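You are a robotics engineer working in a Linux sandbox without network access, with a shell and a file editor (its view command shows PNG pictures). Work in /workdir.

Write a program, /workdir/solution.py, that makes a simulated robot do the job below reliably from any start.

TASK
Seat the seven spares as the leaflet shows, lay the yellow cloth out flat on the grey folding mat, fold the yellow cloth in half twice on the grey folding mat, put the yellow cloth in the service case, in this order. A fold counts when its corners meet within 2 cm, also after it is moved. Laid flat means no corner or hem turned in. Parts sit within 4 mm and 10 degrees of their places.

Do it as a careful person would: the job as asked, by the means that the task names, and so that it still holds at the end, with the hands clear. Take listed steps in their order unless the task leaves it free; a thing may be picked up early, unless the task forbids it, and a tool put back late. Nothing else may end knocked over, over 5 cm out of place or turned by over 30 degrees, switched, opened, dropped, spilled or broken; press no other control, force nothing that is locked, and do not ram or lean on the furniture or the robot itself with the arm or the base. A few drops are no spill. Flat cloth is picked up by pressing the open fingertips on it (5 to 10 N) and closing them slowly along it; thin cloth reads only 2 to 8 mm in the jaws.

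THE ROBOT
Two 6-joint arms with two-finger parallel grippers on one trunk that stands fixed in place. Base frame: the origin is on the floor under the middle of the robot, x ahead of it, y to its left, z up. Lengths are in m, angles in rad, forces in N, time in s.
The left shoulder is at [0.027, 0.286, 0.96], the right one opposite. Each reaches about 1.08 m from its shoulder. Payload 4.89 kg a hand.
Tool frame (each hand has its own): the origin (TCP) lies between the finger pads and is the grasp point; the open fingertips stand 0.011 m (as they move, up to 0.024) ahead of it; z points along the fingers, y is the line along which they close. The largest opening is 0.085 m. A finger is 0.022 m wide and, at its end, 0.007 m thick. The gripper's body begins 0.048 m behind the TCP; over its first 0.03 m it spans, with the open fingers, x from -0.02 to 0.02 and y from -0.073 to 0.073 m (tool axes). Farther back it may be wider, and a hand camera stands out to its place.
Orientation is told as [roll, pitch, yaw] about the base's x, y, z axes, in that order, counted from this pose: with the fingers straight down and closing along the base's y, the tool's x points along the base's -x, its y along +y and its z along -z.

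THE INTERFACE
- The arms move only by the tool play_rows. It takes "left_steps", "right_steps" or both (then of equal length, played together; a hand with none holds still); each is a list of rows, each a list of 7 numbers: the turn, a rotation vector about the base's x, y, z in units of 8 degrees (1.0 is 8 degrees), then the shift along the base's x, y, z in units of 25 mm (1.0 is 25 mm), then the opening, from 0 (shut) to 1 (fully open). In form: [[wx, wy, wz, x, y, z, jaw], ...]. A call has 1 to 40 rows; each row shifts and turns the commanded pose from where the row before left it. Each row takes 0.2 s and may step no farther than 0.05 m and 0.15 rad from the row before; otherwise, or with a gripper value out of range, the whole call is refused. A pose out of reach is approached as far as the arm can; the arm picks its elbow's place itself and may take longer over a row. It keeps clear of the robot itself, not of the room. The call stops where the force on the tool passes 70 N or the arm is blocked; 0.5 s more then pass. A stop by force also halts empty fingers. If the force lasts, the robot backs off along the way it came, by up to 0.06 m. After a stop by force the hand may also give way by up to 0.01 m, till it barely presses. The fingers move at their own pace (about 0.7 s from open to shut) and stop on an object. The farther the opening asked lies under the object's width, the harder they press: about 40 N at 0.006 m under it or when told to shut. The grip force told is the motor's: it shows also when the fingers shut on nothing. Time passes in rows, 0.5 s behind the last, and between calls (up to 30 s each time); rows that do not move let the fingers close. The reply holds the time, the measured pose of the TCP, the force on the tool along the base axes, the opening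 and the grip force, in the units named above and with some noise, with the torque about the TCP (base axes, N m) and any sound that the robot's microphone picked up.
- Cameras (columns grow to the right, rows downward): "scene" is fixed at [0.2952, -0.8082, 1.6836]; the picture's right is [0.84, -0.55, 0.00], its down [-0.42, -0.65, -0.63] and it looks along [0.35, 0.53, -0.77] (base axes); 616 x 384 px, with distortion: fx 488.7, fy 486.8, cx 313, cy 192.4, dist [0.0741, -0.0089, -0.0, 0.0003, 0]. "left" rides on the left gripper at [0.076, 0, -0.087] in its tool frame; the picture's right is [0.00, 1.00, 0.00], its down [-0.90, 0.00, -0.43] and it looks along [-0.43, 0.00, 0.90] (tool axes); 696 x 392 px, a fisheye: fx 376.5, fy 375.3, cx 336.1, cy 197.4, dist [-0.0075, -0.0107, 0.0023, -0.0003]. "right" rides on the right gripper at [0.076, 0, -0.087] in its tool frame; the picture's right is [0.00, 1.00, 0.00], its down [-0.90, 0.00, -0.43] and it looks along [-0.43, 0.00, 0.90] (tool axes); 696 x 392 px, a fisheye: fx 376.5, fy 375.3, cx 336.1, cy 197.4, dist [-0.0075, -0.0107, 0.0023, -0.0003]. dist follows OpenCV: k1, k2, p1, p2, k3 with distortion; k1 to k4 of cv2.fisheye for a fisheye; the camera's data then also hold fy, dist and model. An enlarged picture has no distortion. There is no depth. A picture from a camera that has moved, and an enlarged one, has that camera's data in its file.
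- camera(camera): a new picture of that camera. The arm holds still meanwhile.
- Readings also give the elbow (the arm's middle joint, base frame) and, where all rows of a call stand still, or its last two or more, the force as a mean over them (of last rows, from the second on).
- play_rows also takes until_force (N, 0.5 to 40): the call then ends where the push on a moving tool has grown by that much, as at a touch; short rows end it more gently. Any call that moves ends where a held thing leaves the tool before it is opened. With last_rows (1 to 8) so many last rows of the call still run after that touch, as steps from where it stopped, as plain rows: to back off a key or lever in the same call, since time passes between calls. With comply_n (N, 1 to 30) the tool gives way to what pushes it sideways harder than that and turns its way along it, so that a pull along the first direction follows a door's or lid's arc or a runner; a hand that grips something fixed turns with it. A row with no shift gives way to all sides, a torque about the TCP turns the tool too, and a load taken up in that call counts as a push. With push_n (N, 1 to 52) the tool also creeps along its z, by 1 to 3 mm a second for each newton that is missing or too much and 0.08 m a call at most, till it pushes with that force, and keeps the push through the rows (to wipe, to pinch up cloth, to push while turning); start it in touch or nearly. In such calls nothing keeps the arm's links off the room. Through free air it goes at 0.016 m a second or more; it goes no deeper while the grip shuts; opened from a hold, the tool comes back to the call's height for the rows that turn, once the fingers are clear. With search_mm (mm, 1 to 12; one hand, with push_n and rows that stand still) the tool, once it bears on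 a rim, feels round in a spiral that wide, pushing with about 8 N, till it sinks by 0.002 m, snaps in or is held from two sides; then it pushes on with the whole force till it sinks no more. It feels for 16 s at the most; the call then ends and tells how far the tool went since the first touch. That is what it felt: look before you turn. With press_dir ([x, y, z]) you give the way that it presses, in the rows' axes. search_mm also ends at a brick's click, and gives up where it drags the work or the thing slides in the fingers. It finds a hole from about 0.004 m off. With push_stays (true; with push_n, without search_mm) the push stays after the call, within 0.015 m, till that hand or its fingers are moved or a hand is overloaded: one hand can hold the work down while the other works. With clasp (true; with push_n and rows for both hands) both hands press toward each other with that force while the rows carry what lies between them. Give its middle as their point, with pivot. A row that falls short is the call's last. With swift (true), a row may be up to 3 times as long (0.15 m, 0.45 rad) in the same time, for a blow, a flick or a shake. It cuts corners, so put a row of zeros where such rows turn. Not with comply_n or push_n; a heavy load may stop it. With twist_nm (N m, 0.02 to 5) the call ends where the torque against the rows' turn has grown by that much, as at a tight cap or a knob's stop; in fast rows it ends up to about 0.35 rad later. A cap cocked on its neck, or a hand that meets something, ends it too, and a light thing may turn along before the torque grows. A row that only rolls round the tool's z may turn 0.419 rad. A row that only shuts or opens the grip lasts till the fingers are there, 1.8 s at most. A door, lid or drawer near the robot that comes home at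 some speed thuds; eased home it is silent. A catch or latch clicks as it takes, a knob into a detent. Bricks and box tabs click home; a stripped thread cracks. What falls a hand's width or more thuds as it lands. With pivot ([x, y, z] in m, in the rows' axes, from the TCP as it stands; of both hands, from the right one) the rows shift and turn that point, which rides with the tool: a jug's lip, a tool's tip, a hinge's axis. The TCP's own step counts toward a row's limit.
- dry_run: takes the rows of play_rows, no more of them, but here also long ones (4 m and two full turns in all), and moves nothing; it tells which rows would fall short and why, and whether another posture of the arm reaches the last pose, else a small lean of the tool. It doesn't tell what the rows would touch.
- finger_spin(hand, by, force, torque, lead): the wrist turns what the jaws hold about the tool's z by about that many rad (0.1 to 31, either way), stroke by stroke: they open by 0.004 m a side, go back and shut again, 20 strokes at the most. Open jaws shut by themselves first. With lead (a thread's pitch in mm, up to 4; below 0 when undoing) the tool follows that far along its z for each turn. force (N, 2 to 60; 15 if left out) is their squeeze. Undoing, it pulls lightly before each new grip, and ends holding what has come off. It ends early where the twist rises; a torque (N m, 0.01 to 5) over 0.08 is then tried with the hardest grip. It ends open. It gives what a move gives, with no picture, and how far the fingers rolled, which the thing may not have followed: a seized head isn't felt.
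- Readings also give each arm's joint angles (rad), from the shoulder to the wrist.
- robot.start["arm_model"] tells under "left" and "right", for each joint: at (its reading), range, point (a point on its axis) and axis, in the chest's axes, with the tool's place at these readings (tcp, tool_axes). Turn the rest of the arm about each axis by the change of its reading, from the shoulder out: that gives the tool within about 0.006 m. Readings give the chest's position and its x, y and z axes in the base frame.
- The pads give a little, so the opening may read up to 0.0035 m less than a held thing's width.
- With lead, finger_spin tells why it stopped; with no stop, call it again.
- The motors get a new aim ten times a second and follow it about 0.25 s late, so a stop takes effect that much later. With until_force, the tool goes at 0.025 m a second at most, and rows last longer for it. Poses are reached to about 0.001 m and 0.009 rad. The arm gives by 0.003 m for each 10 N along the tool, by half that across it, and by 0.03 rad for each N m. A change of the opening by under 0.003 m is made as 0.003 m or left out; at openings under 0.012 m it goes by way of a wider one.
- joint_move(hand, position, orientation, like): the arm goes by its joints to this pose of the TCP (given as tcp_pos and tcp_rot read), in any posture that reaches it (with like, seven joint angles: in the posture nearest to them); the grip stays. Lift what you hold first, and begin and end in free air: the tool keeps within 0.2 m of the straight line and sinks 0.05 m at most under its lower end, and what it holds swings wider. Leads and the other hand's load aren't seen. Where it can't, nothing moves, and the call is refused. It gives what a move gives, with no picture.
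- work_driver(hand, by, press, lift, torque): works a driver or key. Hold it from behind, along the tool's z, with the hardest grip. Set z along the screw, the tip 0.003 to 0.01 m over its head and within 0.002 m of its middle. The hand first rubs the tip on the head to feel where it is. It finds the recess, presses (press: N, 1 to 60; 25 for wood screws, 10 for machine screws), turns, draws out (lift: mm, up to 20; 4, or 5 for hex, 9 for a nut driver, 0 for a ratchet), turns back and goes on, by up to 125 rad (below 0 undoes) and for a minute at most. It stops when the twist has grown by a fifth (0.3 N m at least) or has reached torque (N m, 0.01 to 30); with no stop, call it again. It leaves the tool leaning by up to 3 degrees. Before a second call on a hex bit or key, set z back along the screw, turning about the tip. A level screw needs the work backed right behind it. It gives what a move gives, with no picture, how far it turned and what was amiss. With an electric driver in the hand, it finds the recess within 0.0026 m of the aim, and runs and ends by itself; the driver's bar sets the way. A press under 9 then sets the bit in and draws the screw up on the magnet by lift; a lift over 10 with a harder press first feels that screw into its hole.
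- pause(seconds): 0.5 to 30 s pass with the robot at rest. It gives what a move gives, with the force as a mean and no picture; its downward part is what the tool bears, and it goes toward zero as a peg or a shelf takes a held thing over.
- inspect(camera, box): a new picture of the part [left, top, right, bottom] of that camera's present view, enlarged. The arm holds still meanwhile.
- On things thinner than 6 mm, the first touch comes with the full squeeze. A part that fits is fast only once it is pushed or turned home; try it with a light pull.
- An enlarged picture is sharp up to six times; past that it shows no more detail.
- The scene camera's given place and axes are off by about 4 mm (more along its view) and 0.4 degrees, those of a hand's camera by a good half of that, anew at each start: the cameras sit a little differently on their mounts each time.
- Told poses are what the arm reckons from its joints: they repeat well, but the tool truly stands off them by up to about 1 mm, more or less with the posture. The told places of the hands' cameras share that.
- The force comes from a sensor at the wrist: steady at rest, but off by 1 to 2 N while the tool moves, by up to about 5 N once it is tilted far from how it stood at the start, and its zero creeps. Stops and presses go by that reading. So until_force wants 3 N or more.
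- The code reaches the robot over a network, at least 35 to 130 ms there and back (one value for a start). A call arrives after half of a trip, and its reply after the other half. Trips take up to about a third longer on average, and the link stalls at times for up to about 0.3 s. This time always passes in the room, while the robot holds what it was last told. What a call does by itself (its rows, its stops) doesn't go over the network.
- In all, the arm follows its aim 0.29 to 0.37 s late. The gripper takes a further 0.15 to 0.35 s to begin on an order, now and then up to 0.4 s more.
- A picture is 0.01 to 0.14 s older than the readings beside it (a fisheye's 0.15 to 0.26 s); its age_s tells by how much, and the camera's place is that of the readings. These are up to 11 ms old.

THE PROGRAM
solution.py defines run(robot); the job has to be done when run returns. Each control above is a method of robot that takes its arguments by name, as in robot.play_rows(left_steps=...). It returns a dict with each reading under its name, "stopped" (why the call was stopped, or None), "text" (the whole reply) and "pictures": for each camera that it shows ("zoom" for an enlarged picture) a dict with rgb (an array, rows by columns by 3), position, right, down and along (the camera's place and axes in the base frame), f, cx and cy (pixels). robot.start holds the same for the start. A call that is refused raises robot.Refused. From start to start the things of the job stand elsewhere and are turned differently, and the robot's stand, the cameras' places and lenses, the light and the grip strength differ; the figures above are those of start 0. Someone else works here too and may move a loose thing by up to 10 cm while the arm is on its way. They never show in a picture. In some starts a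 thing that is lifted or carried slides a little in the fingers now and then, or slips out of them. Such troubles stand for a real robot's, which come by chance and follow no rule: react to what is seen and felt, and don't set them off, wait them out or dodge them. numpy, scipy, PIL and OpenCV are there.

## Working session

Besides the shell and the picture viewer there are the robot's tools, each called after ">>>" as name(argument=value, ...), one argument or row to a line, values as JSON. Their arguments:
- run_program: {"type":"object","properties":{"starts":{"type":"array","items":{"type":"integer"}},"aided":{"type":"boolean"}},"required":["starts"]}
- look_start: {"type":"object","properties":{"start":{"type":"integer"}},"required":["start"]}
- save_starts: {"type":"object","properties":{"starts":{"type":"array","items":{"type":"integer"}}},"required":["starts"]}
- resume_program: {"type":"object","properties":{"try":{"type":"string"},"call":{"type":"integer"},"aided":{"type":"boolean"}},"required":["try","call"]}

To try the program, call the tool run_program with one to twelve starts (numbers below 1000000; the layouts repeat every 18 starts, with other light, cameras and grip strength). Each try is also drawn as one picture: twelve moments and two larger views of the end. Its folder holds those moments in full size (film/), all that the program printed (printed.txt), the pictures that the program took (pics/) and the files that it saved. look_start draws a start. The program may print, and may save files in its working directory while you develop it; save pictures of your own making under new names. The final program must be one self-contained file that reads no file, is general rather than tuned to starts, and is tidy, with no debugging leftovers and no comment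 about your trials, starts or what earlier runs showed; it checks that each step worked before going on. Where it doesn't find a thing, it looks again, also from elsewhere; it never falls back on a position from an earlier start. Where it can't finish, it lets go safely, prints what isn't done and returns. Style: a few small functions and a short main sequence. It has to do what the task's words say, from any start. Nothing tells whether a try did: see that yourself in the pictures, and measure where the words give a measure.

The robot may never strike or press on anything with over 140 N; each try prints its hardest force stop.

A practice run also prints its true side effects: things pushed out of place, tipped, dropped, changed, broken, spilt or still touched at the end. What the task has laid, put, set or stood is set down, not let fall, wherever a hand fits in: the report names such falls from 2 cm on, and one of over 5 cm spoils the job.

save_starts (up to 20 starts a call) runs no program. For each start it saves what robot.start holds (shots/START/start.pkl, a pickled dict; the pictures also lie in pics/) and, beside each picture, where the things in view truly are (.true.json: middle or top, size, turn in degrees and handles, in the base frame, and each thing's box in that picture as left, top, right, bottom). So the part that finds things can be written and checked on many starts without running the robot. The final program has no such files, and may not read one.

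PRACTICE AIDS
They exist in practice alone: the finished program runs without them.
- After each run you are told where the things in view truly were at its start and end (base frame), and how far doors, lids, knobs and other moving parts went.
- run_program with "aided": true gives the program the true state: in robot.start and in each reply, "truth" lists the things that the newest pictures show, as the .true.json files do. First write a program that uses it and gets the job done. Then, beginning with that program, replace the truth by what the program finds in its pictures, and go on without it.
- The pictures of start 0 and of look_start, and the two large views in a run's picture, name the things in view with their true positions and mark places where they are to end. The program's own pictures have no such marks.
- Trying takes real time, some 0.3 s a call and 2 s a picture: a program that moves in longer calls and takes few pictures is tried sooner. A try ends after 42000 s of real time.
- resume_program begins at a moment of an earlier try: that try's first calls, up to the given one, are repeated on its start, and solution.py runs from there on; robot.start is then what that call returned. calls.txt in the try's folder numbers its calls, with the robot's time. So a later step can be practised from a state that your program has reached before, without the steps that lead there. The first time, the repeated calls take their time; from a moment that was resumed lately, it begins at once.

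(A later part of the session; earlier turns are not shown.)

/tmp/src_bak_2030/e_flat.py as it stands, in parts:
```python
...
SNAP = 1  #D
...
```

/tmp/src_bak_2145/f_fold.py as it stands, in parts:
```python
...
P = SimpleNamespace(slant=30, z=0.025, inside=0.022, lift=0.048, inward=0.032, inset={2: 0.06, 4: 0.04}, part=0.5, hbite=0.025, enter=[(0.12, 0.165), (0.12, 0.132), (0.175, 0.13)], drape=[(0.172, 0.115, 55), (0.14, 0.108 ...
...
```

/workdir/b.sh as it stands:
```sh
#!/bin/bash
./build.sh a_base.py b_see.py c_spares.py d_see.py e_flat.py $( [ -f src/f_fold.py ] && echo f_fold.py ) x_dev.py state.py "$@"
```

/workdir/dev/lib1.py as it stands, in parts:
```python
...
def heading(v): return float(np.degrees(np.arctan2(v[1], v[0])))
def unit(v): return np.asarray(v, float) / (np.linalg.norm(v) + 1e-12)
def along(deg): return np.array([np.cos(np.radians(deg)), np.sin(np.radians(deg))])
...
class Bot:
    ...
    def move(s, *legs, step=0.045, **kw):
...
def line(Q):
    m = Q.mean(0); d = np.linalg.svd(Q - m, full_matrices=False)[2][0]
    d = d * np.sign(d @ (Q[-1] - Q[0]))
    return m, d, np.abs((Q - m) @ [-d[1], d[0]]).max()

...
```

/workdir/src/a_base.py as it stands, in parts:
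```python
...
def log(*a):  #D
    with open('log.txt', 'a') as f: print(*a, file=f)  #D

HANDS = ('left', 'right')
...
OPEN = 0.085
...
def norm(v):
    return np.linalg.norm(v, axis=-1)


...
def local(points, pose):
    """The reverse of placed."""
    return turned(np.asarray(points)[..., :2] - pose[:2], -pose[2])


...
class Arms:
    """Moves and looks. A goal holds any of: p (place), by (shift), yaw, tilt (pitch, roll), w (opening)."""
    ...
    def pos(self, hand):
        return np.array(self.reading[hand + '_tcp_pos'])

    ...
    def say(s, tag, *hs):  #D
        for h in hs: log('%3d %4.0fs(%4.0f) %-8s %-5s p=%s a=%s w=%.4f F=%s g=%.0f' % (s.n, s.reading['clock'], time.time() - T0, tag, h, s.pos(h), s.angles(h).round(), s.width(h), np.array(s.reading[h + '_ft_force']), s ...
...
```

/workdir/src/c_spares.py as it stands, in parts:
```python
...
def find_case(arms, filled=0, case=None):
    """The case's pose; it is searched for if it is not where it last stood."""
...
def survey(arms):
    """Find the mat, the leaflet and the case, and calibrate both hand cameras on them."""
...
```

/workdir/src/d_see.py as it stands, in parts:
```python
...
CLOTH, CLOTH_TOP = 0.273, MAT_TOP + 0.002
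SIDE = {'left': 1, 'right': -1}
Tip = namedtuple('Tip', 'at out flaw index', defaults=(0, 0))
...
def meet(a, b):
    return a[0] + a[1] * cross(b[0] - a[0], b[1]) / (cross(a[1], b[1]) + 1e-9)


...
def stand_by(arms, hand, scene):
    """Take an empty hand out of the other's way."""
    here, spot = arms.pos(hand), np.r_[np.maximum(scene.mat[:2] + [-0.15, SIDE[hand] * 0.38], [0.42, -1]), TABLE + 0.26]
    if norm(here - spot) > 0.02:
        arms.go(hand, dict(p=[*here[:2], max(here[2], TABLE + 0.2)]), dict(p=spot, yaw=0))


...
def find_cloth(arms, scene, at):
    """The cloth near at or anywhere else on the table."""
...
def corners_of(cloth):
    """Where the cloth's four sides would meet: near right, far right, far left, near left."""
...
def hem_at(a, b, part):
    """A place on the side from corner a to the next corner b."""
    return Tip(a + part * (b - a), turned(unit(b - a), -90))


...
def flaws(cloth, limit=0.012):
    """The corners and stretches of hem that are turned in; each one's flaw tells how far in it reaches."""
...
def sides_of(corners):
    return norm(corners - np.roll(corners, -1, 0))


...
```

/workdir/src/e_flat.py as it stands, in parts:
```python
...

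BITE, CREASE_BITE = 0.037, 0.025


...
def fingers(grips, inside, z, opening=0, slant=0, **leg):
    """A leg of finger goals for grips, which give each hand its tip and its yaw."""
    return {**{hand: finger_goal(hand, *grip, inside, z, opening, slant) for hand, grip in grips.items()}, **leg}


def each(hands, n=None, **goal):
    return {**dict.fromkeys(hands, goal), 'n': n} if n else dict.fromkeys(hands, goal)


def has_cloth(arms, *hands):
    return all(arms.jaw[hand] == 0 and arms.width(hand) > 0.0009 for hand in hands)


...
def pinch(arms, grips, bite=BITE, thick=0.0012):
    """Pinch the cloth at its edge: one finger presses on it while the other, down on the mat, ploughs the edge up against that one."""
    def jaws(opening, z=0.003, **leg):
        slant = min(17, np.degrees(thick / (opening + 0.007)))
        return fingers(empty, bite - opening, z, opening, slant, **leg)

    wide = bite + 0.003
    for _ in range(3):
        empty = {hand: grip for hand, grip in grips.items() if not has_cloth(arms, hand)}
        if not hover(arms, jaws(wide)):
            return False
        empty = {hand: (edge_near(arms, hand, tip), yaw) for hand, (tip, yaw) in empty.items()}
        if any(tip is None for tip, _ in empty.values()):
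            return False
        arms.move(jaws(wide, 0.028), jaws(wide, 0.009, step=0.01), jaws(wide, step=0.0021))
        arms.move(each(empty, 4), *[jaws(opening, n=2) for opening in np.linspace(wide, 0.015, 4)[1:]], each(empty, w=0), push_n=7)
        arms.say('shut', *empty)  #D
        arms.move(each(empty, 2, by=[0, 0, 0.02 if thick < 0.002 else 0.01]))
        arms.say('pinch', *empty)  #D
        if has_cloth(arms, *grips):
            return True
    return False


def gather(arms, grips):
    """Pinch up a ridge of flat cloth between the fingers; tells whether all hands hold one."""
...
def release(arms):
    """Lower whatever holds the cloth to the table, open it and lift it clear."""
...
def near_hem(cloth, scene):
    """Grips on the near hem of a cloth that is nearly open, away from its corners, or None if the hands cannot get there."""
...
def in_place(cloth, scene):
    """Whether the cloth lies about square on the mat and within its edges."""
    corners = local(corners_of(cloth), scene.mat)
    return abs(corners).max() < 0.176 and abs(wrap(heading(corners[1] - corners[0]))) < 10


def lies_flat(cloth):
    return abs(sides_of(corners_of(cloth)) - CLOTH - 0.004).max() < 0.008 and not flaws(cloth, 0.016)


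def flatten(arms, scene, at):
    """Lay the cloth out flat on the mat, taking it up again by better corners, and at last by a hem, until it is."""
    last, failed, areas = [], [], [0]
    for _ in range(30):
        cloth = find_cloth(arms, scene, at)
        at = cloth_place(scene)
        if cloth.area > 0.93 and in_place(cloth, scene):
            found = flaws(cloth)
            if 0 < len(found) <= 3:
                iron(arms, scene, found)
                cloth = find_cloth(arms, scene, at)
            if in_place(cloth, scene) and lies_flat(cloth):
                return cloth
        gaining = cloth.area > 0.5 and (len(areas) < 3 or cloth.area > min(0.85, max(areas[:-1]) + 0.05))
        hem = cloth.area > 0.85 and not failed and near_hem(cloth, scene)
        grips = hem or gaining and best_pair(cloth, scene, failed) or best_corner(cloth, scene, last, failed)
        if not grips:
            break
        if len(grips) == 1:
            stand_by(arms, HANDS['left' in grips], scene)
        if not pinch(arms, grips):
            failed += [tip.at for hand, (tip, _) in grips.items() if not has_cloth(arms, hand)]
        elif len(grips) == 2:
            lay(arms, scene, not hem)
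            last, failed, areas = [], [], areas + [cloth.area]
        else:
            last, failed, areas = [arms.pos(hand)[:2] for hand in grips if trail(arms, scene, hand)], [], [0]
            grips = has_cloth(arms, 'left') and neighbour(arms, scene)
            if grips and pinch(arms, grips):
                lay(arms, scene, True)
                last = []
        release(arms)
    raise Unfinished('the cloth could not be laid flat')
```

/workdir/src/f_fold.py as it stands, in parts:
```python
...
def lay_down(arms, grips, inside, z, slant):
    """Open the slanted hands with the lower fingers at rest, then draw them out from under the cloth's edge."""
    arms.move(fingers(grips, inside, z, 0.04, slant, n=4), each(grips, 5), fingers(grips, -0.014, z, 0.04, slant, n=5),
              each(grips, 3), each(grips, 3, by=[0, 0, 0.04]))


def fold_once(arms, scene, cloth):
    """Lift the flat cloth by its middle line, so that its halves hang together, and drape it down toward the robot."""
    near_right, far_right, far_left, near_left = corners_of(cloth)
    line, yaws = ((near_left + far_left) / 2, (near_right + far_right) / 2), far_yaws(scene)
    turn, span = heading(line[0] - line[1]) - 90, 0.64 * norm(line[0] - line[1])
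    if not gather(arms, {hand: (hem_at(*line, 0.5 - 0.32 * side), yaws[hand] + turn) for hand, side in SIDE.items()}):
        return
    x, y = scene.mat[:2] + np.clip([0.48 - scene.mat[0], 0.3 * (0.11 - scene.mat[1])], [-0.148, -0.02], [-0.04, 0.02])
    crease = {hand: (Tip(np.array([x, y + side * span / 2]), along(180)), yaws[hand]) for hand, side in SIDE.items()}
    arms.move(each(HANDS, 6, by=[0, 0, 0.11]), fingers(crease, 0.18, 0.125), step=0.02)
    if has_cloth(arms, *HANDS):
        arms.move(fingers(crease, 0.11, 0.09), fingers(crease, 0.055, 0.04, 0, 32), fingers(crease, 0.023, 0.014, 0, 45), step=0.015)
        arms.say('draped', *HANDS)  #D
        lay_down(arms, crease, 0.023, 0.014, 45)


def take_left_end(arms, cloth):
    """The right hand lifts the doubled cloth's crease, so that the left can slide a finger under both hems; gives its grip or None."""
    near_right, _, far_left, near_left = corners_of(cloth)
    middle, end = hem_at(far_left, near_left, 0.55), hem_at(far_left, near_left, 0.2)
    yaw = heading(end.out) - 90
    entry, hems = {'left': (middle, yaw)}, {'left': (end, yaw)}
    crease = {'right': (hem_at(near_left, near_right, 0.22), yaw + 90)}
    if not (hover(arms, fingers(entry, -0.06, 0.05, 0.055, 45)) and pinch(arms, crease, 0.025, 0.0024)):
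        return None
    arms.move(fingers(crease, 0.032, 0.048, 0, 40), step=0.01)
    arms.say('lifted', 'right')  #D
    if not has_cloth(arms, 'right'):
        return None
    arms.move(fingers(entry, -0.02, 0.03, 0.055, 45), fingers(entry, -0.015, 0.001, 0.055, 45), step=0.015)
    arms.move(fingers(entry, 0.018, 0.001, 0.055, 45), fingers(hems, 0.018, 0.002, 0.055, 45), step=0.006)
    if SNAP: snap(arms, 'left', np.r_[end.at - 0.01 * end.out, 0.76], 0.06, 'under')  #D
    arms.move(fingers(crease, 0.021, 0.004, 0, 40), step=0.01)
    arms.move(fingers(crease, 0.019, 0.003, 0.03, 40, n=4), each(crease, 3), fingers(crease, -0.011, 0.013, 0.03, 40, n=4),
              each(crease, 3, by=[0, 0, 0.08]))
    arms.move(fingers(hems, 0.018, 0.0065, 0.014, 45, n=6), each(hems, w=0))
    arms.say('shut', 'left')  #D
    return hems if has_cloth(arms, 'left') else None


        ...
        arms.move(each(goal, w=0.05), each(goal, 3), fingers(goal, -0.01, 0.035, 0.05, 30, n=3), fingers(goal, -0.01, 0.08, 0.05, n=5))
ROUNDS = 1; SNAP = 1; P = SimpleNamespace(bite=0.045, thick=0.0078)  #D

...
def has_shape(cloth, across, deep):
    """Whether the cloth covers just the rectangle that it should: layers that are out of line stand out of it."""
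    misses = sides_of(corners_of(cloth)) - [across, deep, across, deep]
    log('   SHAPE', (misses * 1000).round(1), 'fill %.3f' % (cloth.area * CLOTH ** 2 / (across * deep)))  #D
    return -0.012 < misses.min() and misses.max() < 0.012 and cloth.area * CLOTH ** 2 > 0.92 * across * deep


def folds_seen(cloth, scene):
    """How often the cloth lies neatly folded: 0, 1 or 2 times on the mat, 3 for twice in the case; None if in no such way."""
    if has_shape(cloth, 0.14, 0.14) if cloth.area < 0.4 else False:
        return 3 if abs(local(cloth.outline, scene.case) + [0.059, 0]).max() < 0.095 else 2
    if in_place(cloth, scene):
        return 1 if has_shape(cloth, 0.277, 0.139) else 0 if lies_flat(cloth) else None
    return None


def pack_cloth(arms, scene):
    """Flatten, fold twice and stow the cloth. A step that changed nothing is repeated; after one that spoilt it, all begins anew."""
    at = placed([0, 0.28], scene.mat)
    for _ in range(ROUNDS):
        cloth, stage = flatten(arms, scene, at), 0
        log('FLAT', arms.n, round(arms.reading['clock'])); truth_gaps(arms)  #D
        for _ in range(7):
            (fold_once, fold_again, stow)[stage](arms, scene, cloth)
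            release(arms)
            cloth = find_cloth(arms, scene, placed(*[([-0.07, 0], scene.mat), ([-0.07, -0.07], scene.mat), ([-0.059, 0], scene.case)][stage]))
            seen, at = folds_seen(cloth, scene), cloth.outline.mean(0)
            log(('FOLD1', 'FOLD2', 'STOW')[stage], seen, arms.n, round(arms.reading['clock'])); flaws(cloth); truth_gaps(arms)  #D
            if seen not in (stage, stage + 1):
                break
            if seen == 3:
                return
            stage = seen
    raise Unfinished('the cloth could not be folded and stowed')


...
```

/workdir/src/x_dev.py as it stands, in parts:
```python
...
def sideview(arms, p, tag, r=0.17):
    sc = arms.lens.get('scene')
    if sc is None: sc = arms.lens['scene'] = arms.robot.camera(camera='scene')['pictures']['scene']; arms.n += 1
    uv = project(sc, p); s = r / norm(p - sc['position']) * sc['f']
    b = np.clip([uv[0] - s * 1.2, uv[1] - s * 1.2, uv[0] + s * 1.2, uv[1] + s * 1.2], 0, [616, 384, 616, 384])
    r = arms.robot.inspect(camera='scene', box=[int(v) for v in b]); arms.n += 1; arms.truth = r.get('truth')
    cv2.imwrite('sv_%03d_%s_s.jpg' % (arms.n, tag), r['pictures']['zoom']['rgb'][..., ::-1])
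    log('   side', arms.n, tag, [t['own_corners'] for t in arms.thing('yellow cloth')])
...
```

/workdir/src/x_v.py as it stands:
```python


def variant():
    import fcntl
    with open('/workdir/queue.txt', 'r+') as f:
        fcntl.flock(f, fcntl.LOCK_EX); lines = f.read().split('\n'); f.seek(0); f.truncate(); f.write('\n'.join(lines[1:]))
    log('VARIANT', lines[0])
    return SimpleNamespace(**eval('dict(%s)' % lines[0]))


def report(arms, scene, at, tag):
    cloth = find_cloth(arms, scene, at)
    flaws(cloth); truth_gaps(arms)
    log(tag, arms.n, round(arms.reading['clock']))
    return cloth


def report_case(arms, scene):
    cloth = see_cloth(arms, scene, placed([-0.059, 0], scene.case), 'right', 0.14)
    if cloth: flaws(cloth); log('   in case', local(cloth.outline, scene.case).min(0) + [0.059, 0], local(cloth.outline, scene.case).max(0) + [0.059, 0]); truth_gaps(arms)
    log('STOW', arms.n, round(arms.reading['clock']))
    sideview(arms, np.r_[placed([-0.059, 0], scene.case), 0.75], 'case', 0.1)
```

```bash
cd /workdir; for f in m_y4 m_y5 m_z3 m_z4 m_z5 m_w1; do echo "== $f"; cat src/$f.py | grep -v '^$' | cut -c1-170; done
```

```text
== m_y4
def run(robot):
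    arms, scene = resumed(robot, STATE)
    cloth = see_cloth(arms, scene, np.array([0.61, 0.11]))
    nr, fr, fl, nl = corners_of(cloth)
    stand_by(arms, 'left', scene)
    out = turned(unit(fr - nr), -90)
    hem = Tip((nr + fr) / 2, out)
    yaw = wrap(heading(out) + 90)
    pinch(arms, {'right': hem}, {'right': yaw}, 6, 0.036)
    snap(arms, 'right', arms.pos('right') - [0, 0, 0.02], 0.07, 'grip4')
    end = placed([-0.059, -0.069 + 0.033], scene.case)
    arms.go('right', tips_at('right', hem.at + 0.02 * out, MAT_TOP + 0.06, yaw, 0), tips_at('right', end + [0, 0.11], MAT_TOP + 0.06, 0, 0), step=0.02)
    snap(arms, 'right', arms.pos('right') - [0, -0.04, 0.04], 0.09, 'rim')
    arms.go('right', *[tips_at('right', end + [0, s], CASE_FLOOR + h, 0, 0) for s, h in ((0.02, 0.05), (0, 0.025), (0, 0.01))], step=0.015)
    snap(arms, 'right', arms.pos('right') - [0, -0.04, 0.02], 0.09, 'laid')
    arms.move({'right': dict(w=0.05, by=[0, -0.018, 0]), 'n': 5}, {'right': {}, 'n': 3}, {'right': dict(by=[0, 0, 0.08])}, step=0.015)
    pic = arms.view('right', np.r_[placed([-0.059, 0], scene.case), 0.75], 0.11, 0.2)
    snap(arms, 'right', np.r_[placed([-0.059, 0], scene.case), 0.75], 0.11, 'end')
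== m_y5
def run(robot):
    arms = Arms(robot)
    def dry(tag, *legs):
        rows, end = arms.rows([{**leg, 'n': 4} for leg in legs], 1)
        r = robot.dry_run(**{h + '_steps': rows[h] for h in rows})
        log(tag, ' | '.join(l for l in r['text'].split('\n') if not l.startswith(('left_', 'right_', 'chest', 'clock')))[:330], [k for k in r if not k.startswith(('left',
    def both(x, z, width, y=0.143):
        return {hand: dict(p=[x, y + side * width / 2, TABLE + z], yaw=-side * 90) for hand, side in SIDE.items()}
    arms.move(both(0.45, 0.34, 0.24))
    dry('keys', both(0.3, 0.33, 0.24))
    for x, z in (0.23, 0.16), (0.23, 0.13), (0.25, 0.12), (0.27, 0.1), (0.31, 0.07), (0.33, 0.025):
        dry('hang %.2f %.2f' % (x, z), both(x, 0.33, 0.24), both(x, z, 0.24))
    for x in 0.37, 0.41:
        for roll in 45, 35, 25, 15:
            dry('fold %.2f %d' % (x, roll), both(0.5, 0.1, 0.16), {h: tips_at(h, np.array([x, 0.143 + s * 0.078]), 0.757, -90 * s, 0, s * roll) for h, s in SIDE.items()},
                {h: tips_at(h, np.array([x - 0.04, 0.143 + s * 0.078]), 0.768, -90 * s, 0, s * roll) for h, s in SIDE.items()})
    arms.park('right')
    dry('fold2', {'left': tips_at('left', np.array([0.40, 0.02]), 0.745, 0, 0)}, {'left': tips_at('left', np.array([0.40, 0.29]), 0.757, 0, 0, -45)})
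    arms.park('left')
    dry('stow', {'right': tips_at('right', np.array([0.41, 0.15]), 0.745, 0, 0)}, {'right': tips_at('right', np.array([0.41, -0.19]), 0.757, 0, 0)})
== m_z3
def run(robot):
    arms, scene = resumed(robot, STATE)
    cloth = find_cloth(arms, scene, scene.mat)
    nr, fr, fl, nl = corners_of(cloth)
    out = unit(fr + fl - nr - nl)
    parts = dict(left=0.955, right=0.045)
    hems = {h: Tip(fr + p * (fl - fr), out) for h, p in parts.items()}
    targets = {h: nr + p * (nl - nr) for h, p in parts.items()}
    yaws = {h: wrap(heading(out), 180) - 90 * SIDE[h] for h in hems}
    def both(tag, at):
        for h in HANDS: snap(arms, h, np.r_[at[h], 0.755], 0.05, tag + h[0])
    log(pinch(arms, hems, yaws))
    both('grip', {h: hems[h].at - 0.03 * out for h in HANDS})
    turn_over(arms, hems, targets, 1)
    both('over', {h: targets[h] + 0.03 * out for h in HANDS})
    lay_off(arms, hems, -out)
    both('off', {h: targets[h] + 0.03 * out for h in HANDS}); truth_gaps(arms)
    iron(arms, {h: Tip(targets[h], -out) for h in HANDS}, yaws, 2)
    both('iron', {h: targets[h] + 0.03 * out for h in HANDS}); truth_gaps(arms)
    cloth = find_cloth(arms, scene, (nr + nl) / 2 + 0.07 * out); truth_gaps(arms)
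    near_right, far_right, far_left, near_left = corners_of(cloth)
    out = unit(near_right + far_right - near_left - far_left)
    hems = dict(left=Tip((near_right + far_right) / 2, out)); targets = dict(left=(near_left + far_left) / 2); yaws = dict(left=heading(out) + 90)
    log(pinch(arms, hems, yaws, 2, roll=4))
    turn_over(arms, hems, targets, 2)
    lay_off(arms, hems, -out)
    snap(arms, 'left', np.r_[targets['left'] + 0.04 * out, 0.755], 0.1, 'off2'); truth_gaps(arms)
    iron(arms, {'left': Tip(targets['left'], -out)}, yaws, 4)
    cloth = find_cloth(arms, scene, targets['left'] + 0.07 * out); truth_gaps(arms)
== m_z4
def lay2(arms, scene, high, low):
    start, span = (arms.pos('left') + arms.pos('right'))[:2] / 2, (arms.pos('left') - arms.pos('right'))[:2]
    yaws, width, turn = far_yaws(scene), norm(span), wrap(heading(span) - 90)
    edge, (x, y) = scene.mat[0] - 0.218, cloth_place(scene)
    def both(x, z, y=y, skew=0):
        return {hand: dict(p=[*[x, y] + side * along(90 + skew) * width / 2, TABLE + z], yaw=yaws[hand]) for hand, side in SIDE.items()}
    legs = []
    for part in 0.25, 0.5, 0.75, 1:
        at = start + part * ([edge + 0.1, y] - start)
        legs.append(both(at[0], min(0.34, 0.06 + 0.4 * part), at[1], (1 - part) * turn))
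        for hand in HANDS:
            legs[-1][hand]['yaw'] += (1 - part) * (arms.angles(hand)[0] - yaws[hand])
    arms.move(*legs, step=0.04)
    arms.move(both(edge - 0.04, 0.33), both(edge - 0.04, 0.14), both(edge + 0.05, high + 0.024), step=0.04)
    hems = {hand: Tip(np.array([x + CLOTH / 2, y + side * width / 2]), along(0)) for hand, side in SIDE.items()}
    arms.move({**leaning(hems, yaws, 0.11, high, 0), 'step': 0.03}, {**leaning(hems, yaws, BITE + low / 4, low, 0), 'step': 0.015})
    arms.say('laid', *HANDS)
    for h in hems: snap(arms, h, np.r_[hems[h].at - 0.06 * hems[h].out, 0.78], 0.07, 'laid' + h[0])
    arms.move(each(HANDS, w=OPEN), each(HANDS, 3), each(HANDS, 3, by=[0.02, 0, 0.02]))
def run(robot):
    arms, scene = resumed(robot, STATE)
    for g in 0.012, 0.012, 0.045, 0.045, 0.012:
        cloth = find_cloth(arms, scene, scene.mat)
        nr, fr, fl, nl = corners_of(cloth)
        u = unit(nl - nr); out = turned(u, 90)
        tips = dict(left=Tip(nl - g * u, out), right=Tip(nr + g * u, out))
        if pinch(arms, tips, {h: far_yaws(scene)[h] + heading(u) - 90 for h in HANDS}):
            for h in HANDS: snap(arms, h, arms.pos(h) - [0, 0, 0.02], 0.04, 'grip' + h[0])
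            lay2(arms, scene, 0.08, 0.05)
        release(arms)
    find_cloth(arms, scene, scene.mat)
== m_z5
def run(robot):
    arms, scene = resumed(robot, STATE)
    cloth = find_cloth(arms, scene, scene.mat)
    for k in range(6):
        robot.pause(seconds=30); log(k, truth_cloth(arms))
    tip = corner_tips(cloth)[1]; hand = 'right'
    stand_by(arms, 'left', scene)
    yaw = heading(tip.out)
    def edge(d, z, lean=35):
        # lowest edge of the shut fingertips d outside the corner, hand leaning outward
        frame = axes(yaw, -lean, 0)
        p = np.r_[tip.at + d * tip.out, MAT_TOP + z] - frame[:, 2] * tip_ahead(0) + 0.011 * frame[:, 0]
        return dict(p=p, yaw=yaw, tilt=(-lean, 0), w=0)
    log(edge(0, 0), reaches(hand, edge(0, 0)['p'], yaw, -35))
    for push in 0.008, 0.016, 0.024:
        hover(arms, {hand: edge(-0.01, 0)})
        snap(arms, hand, np.r_[tip.at - 0.01 * tip.out, 0.75], 0.04, 'a%d' % (push * 1000))
        arms.go(hand, edge(-0.014, 0.018), edge(-0.002, 0.008), edge(0.004, 0.002), step=0.004)
        arms.move(each([hand], 3), push_n=3); arms.say('down', hand)
        snap(arms, hand, np.r_[tip.at - 0.01 * tip.out, 0.75], 0.04, 'b%d' % (push * 1000))
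        arms.move(each([hand], 8, by=[*-(push + 0.004) * tip.out, 0]), each([hand], 2), push_n=3); arms.say('pushed', hand)
        snap(arms, hand, np.r_[tip.at - 0.01 * tip.out, 0.75], 0.04, 'c%d' % (push * 1000))
        arms.move(each([hand], 4, by=[*0.03 * tip.out, 0.004]), each([hand], 3, by=[0, 0, 0.04]))
        snap(arms, hand, np.r_[tip.at - 0.01 * tip.out, 0.75], 0.04, 'd%d' % (push * 1000))
== m_w1
def gather(arms, spots, yaws, opening=0.042):
    for _ in range(2):
        hands = [hand for hand in spots if not has_cloth(arms, hand)]
        down = {hand: tips_at(hand, spots[hand], MAT_TOP + 0.004, yaws[hand], opening) for hand in hands}
        if not hover(arms, down):
            return False
        arms.move(raised(down, 0.006, step=0.015), raised(down, 0, n=3))
        arms.move(each(hands, 4), each(hands, 7, w=0.014), each(hands, w=0), push_n=7)
        arms.say('shut', *hands)
        arms.move(each(hands, 2, by=[0, 0, 0.02]))
        arms.say('gathered', *hands)
        if has_cloth(arms, *spots):
            return True
    return False
def fold_mid(arms, scene, cloth):
    nr, fr, fl, nl = corners_of(cloth)
    right, left = (nr + fr) / 2, (nl + fl) / 2
    spots = dict(left=right + 0.82 * (left - right), right=right + 0.18 * (left - right))
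    yaws = {hand: heading(left - right) - 90 + far_yaws(scene)[hand] for hand in HANDS}
    if not gather(arms, spots, yaws):
        return None
    for h in HANDS: snap(arms, h, arms.pos(h) - [0, 0, 0.02], 0.05, 'grip' + h[0])
    span = norm(spots['left'] - spots['right'])
    yaws = far_yaws(scene)
    def at(x, z, roll=0, opening=0):
        return leaning({hand: Tip(scene.mat[:2] + [x, SIDE[hand] * span / 2], along(180)) for hand in HANDS}, yaws, 0, z, roll, opening)
    arms.move(at(0, 0.135), at(0.05, 0.125), step=0.02)
    sideview(arms, np.r_[scene.mat[:2], 0.8], 'hang')
    arms.move(at(-0.02, 0.09), at(-0.08, 0.04, 35), at(-0.115, 0.012, 45), step=0.015)
    for h in HANDS: snap(arms, h, arms.pos(h) + [0.06, 0, -0.03], 0.09, 'laid' + h[0])
    arms.move({**at(-0.101, 0.026, 45, 0.04), 'n': 4}, each(HANDS, 5), {**at(-0.14, 0.026, 45, 0.04), 'n': 5}, each(HANDS, 3), each(HANDS, 3, by=[0, 0, 0.04]))
    cloth = find_cloth(arms, scene, scene.mat[:2] - [0.07, 0])
    flaws(cloth); truth_gaps(arms)
    sideview(arms, np.r_[scene.mat[:2], 0.75], 'f1')
    return cloth
def run(robot):
    arms, scene = resumed(robot, STATE)
    cloth = find_cloth(arms, scene, scene.mat)
    cloth = fold_mid(arms, scene, cloth)
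    log('FOLD1', arms.n)
    cloth = fold(arms, scene, cloth, 2)
    sideview(arms, np.r_[cloth.outline.mean(0), 0.75], 'f2', 0.1)
    log('FOLD2', arms.n)
    stow(arms, scene, cloth)
```

```bash
cd /workdir; for r in $(ls -d runs/0[2-5]*); do t=$(stat -c %y $r/log.txt 2>/dev/null | cut -c12-16); n=$(grep -c GAPS $r/log.txt 2>/dev/null); echo -n "$(basename $r | sed 's/_start/s/')@$t($n) "; done; echo; ls runs/071*; head -30 runs/071*/calls.txt | cut -c1-150
```

```text
020s20@03:49(0) 020s27@03:49(0) 020s29@03:49(0) 020s32@03:49(0) 020s35@03:49(0) 021s1@04:12(0) 021s13@04:07(0) 021s17@04:07(0) 021s22@04:06(0) 021s23@04:06(0) 021s25@04:08(0) 021s26@04:06(0) 021s4@04:06(0) 022s1@04:32(0) 022s13@04:41(0) 022s25@04:30(0) 022s26@04:33(0) 023s1@04:51(0) 023s13@04:51(0) 023s17@04:51(0) 023s25@04:51(0) 023s26@04:51(0) 024s1@05:05(0) 024s13@04:58(0) 024s17@05:07(0) 024s25@05:13(0) 024s26@05:10(0) 025s2@05:37(0) 026s2@09:19(0) 027s2@09:24(0) 028s2@09:28(0) 029s2@09:31(0) 030s2@09:35(0) 031s0@10:01(0) 031s1@10:06(0) 031s13@09:58(0) 031s14@10:00(0) 031s16@10:11(0) 031s17@09:49(0) 031s3@09:59(0) 031s5@09:59(0) 031s8@10:03(0) 031s9@10:03(0) 032s0@11:30(0) 033s0@11:36(0) 034s0@11:45(0) 035s0@12:14(0) 036s0@12:20(0) 037s0@12:29(0) 038s0@12:33(0) 039s17@12:36(0) 040s0@13:21(2) 040s1@13:20(4) 040s13@13:16(5) 040s14@13:34(5) 040s17@13:15(2) 040s2@13:16(4) 040s3@13:11(0) 040s5@13:13(4) 040s8@13:24(5) 040s9@13:19(5) 041s5@13:50(0) 042s5@14:14(0) 043s5@14:27(5) 044s0@15:43(3) 044s13@15:58(3) 044s17@15:22(0) 044s2@15:19(3) 044s3@15:35(3) 044s5@15:59(0) 045s5@16:16(0) 046s5@16:23(0) 047s5@16:39(3) 048s5@18:57(2) 049s5@19:01(1) 050s2@19:26(2) 051s2@19:49(0) 052s2@19:58(0) 053s2@20:06(0) 054s2@20:14(2) 055s2@20:18(2) 056s2@20:23(2) 057s2@20:34(3) 058s2@20:39(2) 059s2@20:46(3) 
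calls.txt
film
film.png
log.txt
pics
printed.txt
solution.py
sv_005_left.jpg
sv_005_left.pkl
sv_015_held24.jpg
sv_017_held24.jpg
sv_024_laid24.jpg
sv_028_left.jpg
sv_028_left.pkl
sv_038_held37.jpg
sv_040_held37.jpg
sv_047_laid37.jpg
sv_051_left.jpg
sv_051_left.pkl
sv_061_held29.jpg
sv_063_held29.jpg
sv_070_laid29.jpg
sv_074_left.jpg
sv_074_left.pkl
sv_090_held19.jpg
sv_092_held19.jpg
sv_097_laid19.jpg
sv_104_left.jpg
sv_104_left.pkl
1 0.1 s camera
2 0.1 s camera
3 1.7 s play_rows
4 4.2 s play_rows
5 5.8 s play_rows
6 6.8 s pause
7 6.9 s camera
8 9.0 s play_rows
9 10.1 s pause
10 10.1 s inspect
11 13.5 s play_rows
12 14.5 s pause
13 14.6 s inspect
14 16.2 s play_rows
15 17.2 s pause
16 17.3 s inspect
17 22.8 s play_rows
18 23.9 s pause
19 23.9 s inspect
20 25.5 s play_rows
21 26.6 s pause
22 26.6 s inspect
23 30.8 s play_rows
24 33.1 s play_rows
25 34.2 s pause
26 34.2 s camera
27 37.2 s play_rows
28 38.3 s pause
29 38.3 s inspect
30 40.0 s play_rows
```

```bash
cd /workdir; for r in runs/040_* runs/043* runs/044_* runs/047* runs/048* runs/049* runs/050*; do echo "$r: $(grep -E 'GAPS' $r/log.txt | cut -c8-150 | tr '\n' '|' | cut -c1-420)"; done; grep -n "" runs/070_start12/calls.txt | sed -n 120,130p; grep -n "" runs/070_start9/calls.txt | sed -n 118,124p
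```

```text
runs/040_start0:  [7, 7, 268, 272, 271, 269] z [0. 3. 2. 0.] 0.51| [48, 99, 220, 261, 179, 306] z [ 0. -2. -2.  0.] 0.32|
runs/040_start1:  [275, 260, 5, 29, 280, 255] z [0. 1. 0. 8.] 0.51| [275, 268, 43, 45, 263, 286] z [ 0.  7.  0. -1.] 0.57| [162, 20, 46, 153, 146, 34] z [ 8.  7.  0. 15.] 0.32| [173, 75, 55, 166, 164, 25] z [ 8.  4. -2. 15.] 0.36|
runs/040_start13:  [270, 251, 4, 19, 267, 254] z [ 1. 11. 11.  6.] 0.51| [271, 262, 93, 31, 252, 290] z [0. 9. 1. 2.] 0.59| [22, 75, 50, 31, 49, 50] z [0. 3. 3. 5.] 0.3| [24, 53, 37, 37, 55, 23] z [0. 5. 2. 0.] 0.33| [29, 52, 29, 44, 56, 31] z [ 2.  8.  4. 32.] 0.31|
runs/040_start14:  [9, 14, 272, 254, 265, 261] z [4. 6. 0. 9.] 0.48| [26, 28, 263, 256, 281, 239] z [ 0.  8.  0. 10.] 0.51| [174, 33, 172, 35, 31, 143] z [16.  9.  0. 10.] 0.32| [167, 26, 169, 26, 29, 145] z [16.  4.  0.  7.] 0.33| [156, 25, 162, 29, 31, 139] z [41.  9. 27. 21.] 0.3|
runs/040_start17:  [18, 27, 258, 270, 265, 265] z [ 0. 17. 22.  0.] 0.49| [62, 25, 247, 270, 263, 252] z [ 0. -2. 22.  0.] 0.44|
runs/040_start2:  [267, 254, 11, 20, 274, 247] z [ 0. 12. 11.  4.] 0.5| [268, 256, 13, 20, 276, 248] z [ 0. 12.  9.  4.] 0.5| [172, 29, 176, 22, 26, 152] z [0. 0. 7. 3.] 0.34| [192, 26, 194, 21, 26, 172] z [0. 0. 6. 3.] 0.35|
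runs/040_start3: 
runs/040_start5:  [14, 16, 254, 269, 267, 255] z [ 2.  1. 14.  0.] 0.5| [5, 17, 268, 268, 273, 263] z [ 0.  2. 14.  0.] 0.51| [6, 18, 10, 25, 8, 22] z [22. 20. 15.  0.] 0.26| [33, 9, 17, 27, 27, 23] z [ 7. 23. 11.  2.] 0.28|
runs/040_start8:  [272, 253, 2, 20, 271, 254] z [0. 0. 2. 4.] 0.51| [272, 257, 2, 19, 271, 258] z [0. 0. 2. 2.] 0.51| [49, 29, 4, 23, 45, 32] z [25.  0.  3. 15.] 0.28| [26, 48, 4, 35, 24, 49] z [21.  0.  2. 11.] 0.28| [25, 44, 2, 38, 22, 46] z [21.  2.  4. 14.] 0.27|
runs/040_start9:  [264, 271, 10, 10, 269, 266] z [8. 4. 8. 0.] 0.51| [264, 271, 10, 9, 269, 266] z [8. 4. 8. 0.] 0.51| [13, 17, 5, 6, 11, 19] z [ 5. 15. 13.  0.] 0.26| [12, 14, 11, 5, 10, 17] z [ 4. 14. 11.  0.] 0.25| [18, 15, 9, 5, 11, 21] z [ 7. 15. 14.  2.] 0.26|
runs/043_start5:  [12, 22, 260, 270, 266, 264] z [ 3.  2. 21.  0.] 0.51| [11, 21, 273, 266, 266, 272] z [ 3.  1. 14.  0.] 0.51| [11, 21, 273, 266, 266, 272] z [ 3.  1. 14.  0.] 0.51| [20, 24, 26, 18, 8, 26] z [15. 25. 16.  0.] 0.26| [21, 25, 26, 17, 9, 23] z [13. 21. 16.  0.] 0.26|
runs/044_start0:  [13, 33, 274, 248, 274, 248] z [ 5.  0. 11. 27.] 0.48| [19, 33, 25, 37, 14, 25] z [25. 27. 11.  8.] 0.25| [23, 34, 25, 42, 14, 26] z [27. 29. 13.  8.] 0.25|
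runs/044_start13:  [17, 17, 270, 257, 266, 261] z [ 0.  6.  0. 13.] 0.47| [17, 23, 21, 20, 33, 23] z [ 0.  6. 23. 17.] 0.25| [21, 16, 23, 25, 31, 25] z [39. 35. 19. 16.] 0.25|
runs/044_start17: 
runs/044_start2:  [8, 7, 264, 270, 267, 267] z [0. 5. 6. 0.] 0.49| [5, 11, 13, 24, 15, 22] z [ 0.  2. 15. 22.] 0.25| [4, 18, 11, 30, 14, 26] z [ 2.  4. 15. 22.] 0.25|
runs/044_start3:  [272, 238, 25, 28, 260, 249] z [0. 4. 0. 4.] 0.5| [47, 35, 21, 32, 38, 28] z [14.  2.  0. 22.] 0.27| [51, 35, 17, 40, 43, 29] z [10.  4.  2. 24.] 0.27|
runs/044_start5: 
runs/047_start5:  [24, 14, 262, 265, 274, 253] z [ 0. 19.  5.  5.] 0.49| [22, 12, 17, 17, 15, 15] z [19.  3.  4.  6.] 0.26| [31, 10, 16, 23, 21, 9] z [19. 12. 10.  9.] 0.26|
runs/048_start5:  [17, 5, 261, 267, 272, 256] z [10.  0.  5.  5.] 0.49| [102, 42, 113, 30, 64, 91] z [ 0.  0.  3. 12.] 0.26|
runs/049_start5:  [29, 29, 104, 65, 76, 91] z [2. 0. 1. 0.] 0.23|
runs/050_start2:  [13, 8, 272, 269, 276, 265] z [ 3. 15. 12.  9.] 0.5| [20, 169, 76, 255, 88, 242] z [ 0. 15.  4. 11.] 0.39|
120:120 214.9 s play_rows
121:121 220.4 s play_rows
122:122 221.7 s play_rows
123:123 226.6 s play_rows
124:124 227.6 s pause
125:125 227.7 s inspect
126:126 233.0 s play_rows
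127:127 234.9 s play_rows
128:128 240.4 s play_rows
129:129 241.4 s play_rows
130:130 243.9 s play_rows
118:118 236.4 s play_rows
119:119 239.1 s play_rows
120:120 240.2 s pause
121:121 240.2 s inspect
122:122 244.8 s play_rows
123:123 246.7 s play_rows
124:124 255.7 s play_rows
```

```bash
cd /workdir; cp -r src /tmp/src_bak_2350; python3 - <<'E'
import re
p='src/e_flat.py'; s=open(p).read()
s=s.replace("BITE, CREASE_BITE = 0.037, 0.025","BITE = 0.037")
s=s.replace("""        arms.move(jaws(wide, 0.028), jaws(wide, 0.009, step=0.01), jaws(wide, step=0.0021))
""","""        arms.move(jaws(wide, 0.03))
        arms.move(jaws(wide, 0.009, step=0.005), jaws(wide, step=0.0021), until_force=8)
        if any(arms.pos(hand)[2] > goal['p'][2] + 0.012 for hand, goal in jaws(wide).items()):
            log('   LANDED HIGH')  #D
            arms.move(each(empty, 2, by=[0, 0, 0.04]))
            return False
""")
s=s.replace("""def lies_flat(cloth):
    return abs(sides_of(corners_of(cloth)) - CLOTH - 0.004).max() < 0.008 and not flaws(cloth, 0.016)
""","""def lies_flat(cloth, limit=0.024):
    return abs(sides_of(corners_of(cloth)) - CLOTH - 0.004).max() < 0.008 and not flaws(cloth, limit)
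""")
s=s.replace("""    for _ in range(30):
        cloth = find_cloth(arms, scene, at)
""","""    for turn in range(30):
        if arms.reading['clock'] > CAP[0]: break  #D
        cloth = find_cloth(arms, scene, at)
""")
s=s.replace("if 0 < len(found) <= 3:","if 0 < len(found) <= 6:")
s=s.replace("lies_flat(cloth):\n                return cloth","lies_flat(cloth, np.interp(turn, [5, 12], [0.016, 0.024])):\n                return cloth")
s=s.replace("""            failed += [tip.at for hand, (tip, _) in grips.items() if not has_cloth(arms, hand)]
""","""            failed += [tip.at for hand, (tip, _) in grips.items() if not has_cloth(arms, hand)]
            release(arms)
            stand_by(arms, 'left', scene)
            scene.case = find_case(arms, scene.filled, scene.case)
""")
s=s.replace("BITE = 0.037","BITE = 0.037\nCAP = [1e9]  #D")
open(p,'w').write(s)

p='src/f_fold.py'; s=open(p).read()
s=s.replace("[across, deep, across, deep]","[deep, across, deep, across]")
s=s.replace("""    if has_shape(cloth, 0.14, 0.14) if cloth.area < 0.4 else False:
        return 3 if abs(local(cloth.outline, scene.case) + [0.059, 0]).max() < 0.095 else 2
    if in_place(cloth, scene):
        return 1 if has_shape(cloth, 0.277, 0.139) else 0 if lies_flat(cloth) else None
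    return None
""","""    if cloth.area < 0.4 and abs(local(cloth.outline, scene.case) + [0.059, 0]).max() < 0.095:
        return 3 if has_shape(cloth, 0.14, 0.14) else None
    if not in_place(cloth, scene):
        return None
    if cloth.area < 0.4:
        return 2 if has_shape(cloth, 0.14, 0.14) else None
    if cloth.area < 0.7:
        return 1 if has_shape(cloth, 0.277, 0.139) else None
    return 0 if lies_flat(cloth) else None
""")
old=s[s.index("    turn, span = heading(line[0]"):s.index("def take_left_end")]
new='''    turn, span = heading(line[0] - line[1]) - 90, 2 * P.span * norm(line[0] - line[1])
    if not gather(arms, {hand: (hem_at(*line, 0.5 - P.span * side), yaws[hand] + turn) for hand, side in SIDE.items()}):
        return
    x, y = scene.mat[:2] + np.clip([0.48 - scene.mat[0], 0.3 * (0.11 - scene.mat[1])], [-0.148, -0.02], [-0.04, 0.02])
    crease = {hand: (Tip(np.array([x, y + side * span / 2]), along(180)), yaws[hand]) for hand, side in SIDE.items()}
    run_up = min(0.28, scene.mat[0] + 0.15 - x)
    arms.move(each(HANDS, 7, by=[0, 0, 0.13]), fingers(crease, run_up, 0.15), step=0.02)
    if has_cloth(arms, *HANDS):
        if SNAP: sideview(arms, np.r_[x + run_up, y, 0.82], 'hang', 0.15)  #D
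        arms.move(fingers(crease, run_up - 0.02, 0.135), fingers(crease, 0.6 * run_up, 0.105), step=P.step)
        if SNAP and P.step < 0.02: sideview(arms, np.r_[x + 0.6 * run_up, y, 0.80], 'touch', 0.15)  #D
        arms.move(fingers(crease, 0.1, 0.072), fingers(crease, 0.055, 0.04, 0, 32), fingers(crease, 0.023, 0.014, 0, 45), step=0.015)
        arms.say('draped', *HANDS)  #D
        lay_down(arms, crease, 0.023, 0.014, 45)


def fold_over(arms, scene, cloth):  #D
    grips = near_hem(cloth, scene)  #D
    if not grips or not pinch(arms, grips): return  #D
    near_right, far_right, far_left, near_left = corners_of(cloth)  #D
    out = unit(far_right + far_left - near_right - near_left)  #D
    goal = {hand: (Tip(meet((tip.at, out), (far_right, unit(far_left - far_right))), out), yaw) for hand, (tip, yaw) in grips.items()}  #D
    arms.move(fingers(goal, 0.23, 0.05), fingers(goal, 0.17, 0.1), fingers(goal, 0.11, 0.1), fingers(goal, 0.07, 0.08), fingers(goal, BITE, 0.05), step=0.015)  #D
    if SNAP: sideview(arms, np.r_[(far_left + far_right) / 2 - 0.07 * out, 0.77], 'over', 0.15)  #D
    arms.move(each(HANDS, w=OPEN), each(HANDS, 3), each(HANDS, 3, by=[0.02, 0, 0.02]))  #D


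'''
s=s.replace(old,new)
s=s.replace("P = SimpleNamespace(bite=0.045, thick=0.0078)","P = SimpleNamespace(bite=0.045, thick=0.0078, span=0.32, step=0.015, classic=0)")
s=s.replace("(fold_once, fold_again, stow)[stage](arms, scene, cloth)","(fold_over if P.classic else fold_once, fold_again, stow)[stage](arms, scene, cloth)")
s=s.replace("""            if seen not in (stage, stage + 1):
""","""            if SNAP: sideview(arms, np.r_[at, 0.75], 'f%d' % stage, 0.15 if stage == 0 else 0.1)  #D
            if seen is None and cloth.area < (0.62, 0.34, 0)[stage] and FORCE: seen = stage + 1  #D
            if seen not in (stage, stage + 1):
""")
s=s.replace("ROUNDS = 1; SNAP = 1;","ROUNDS = 1; SNAP = 1; FORCE = 1;")
open(p,'w').write(s)
E
cat > src/m_cloth.py <<'E'


def run(robot):
    arms = Arms(robot)
    try:
        vars(P).update(vars(variant())); CAP[0] = 480
        scene = survey(arms); scene.filled = 7
        pickle.dump((scene.mat, scene.leaflet, scene.case, arms.mount), open('scene.pkl', 'wb'))
        pack_cloth(arms, scene)
    except Unfinished as e:
        print('not done:', e); log('not done', e)
    except Exception:
        import traceback; log(traceback.format_exc()); print('BUG')
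E
python3 - <<'E'
v=["span=0.32, step=0.015, bite=0.04, thick=0.0075","span=0.40, step=0.015, bite=0.045","classic=1, bite=0.05, thick=0.008"]*4
open('/workdir/queue.txt','w').write('\n'.join(v)+'\n')
E
./b.sh x_v.py m_cloth.py
```

```text
1513 solution.py
```

```bash
cd /workdir; cat queue.txt | head -3; wc -l queue.txt solution.py; ls -d runs/07*; grep -n "def fold_over" solution.py
```

```text
span=0.32, step=0.015, bite=0.04, thick=0.0075
span=0.40, step=0.015, bite=0.045
classic=1, bite=0.05, thick=0.008
   12 queue.txt
 1513 solution.py
 1525 total
runs/070_start0
runs/070_start1
runs/070_start12
runs/070_start13
runs/070_start14
runs/070_start17
runs/070_start2
runs/070_start3
runs/070_start4
runs/070_start5
runs/070_start8
runs/070_start9
runs/071_start2
1294:def fold_over(arms, scene, cloth):  #D
```

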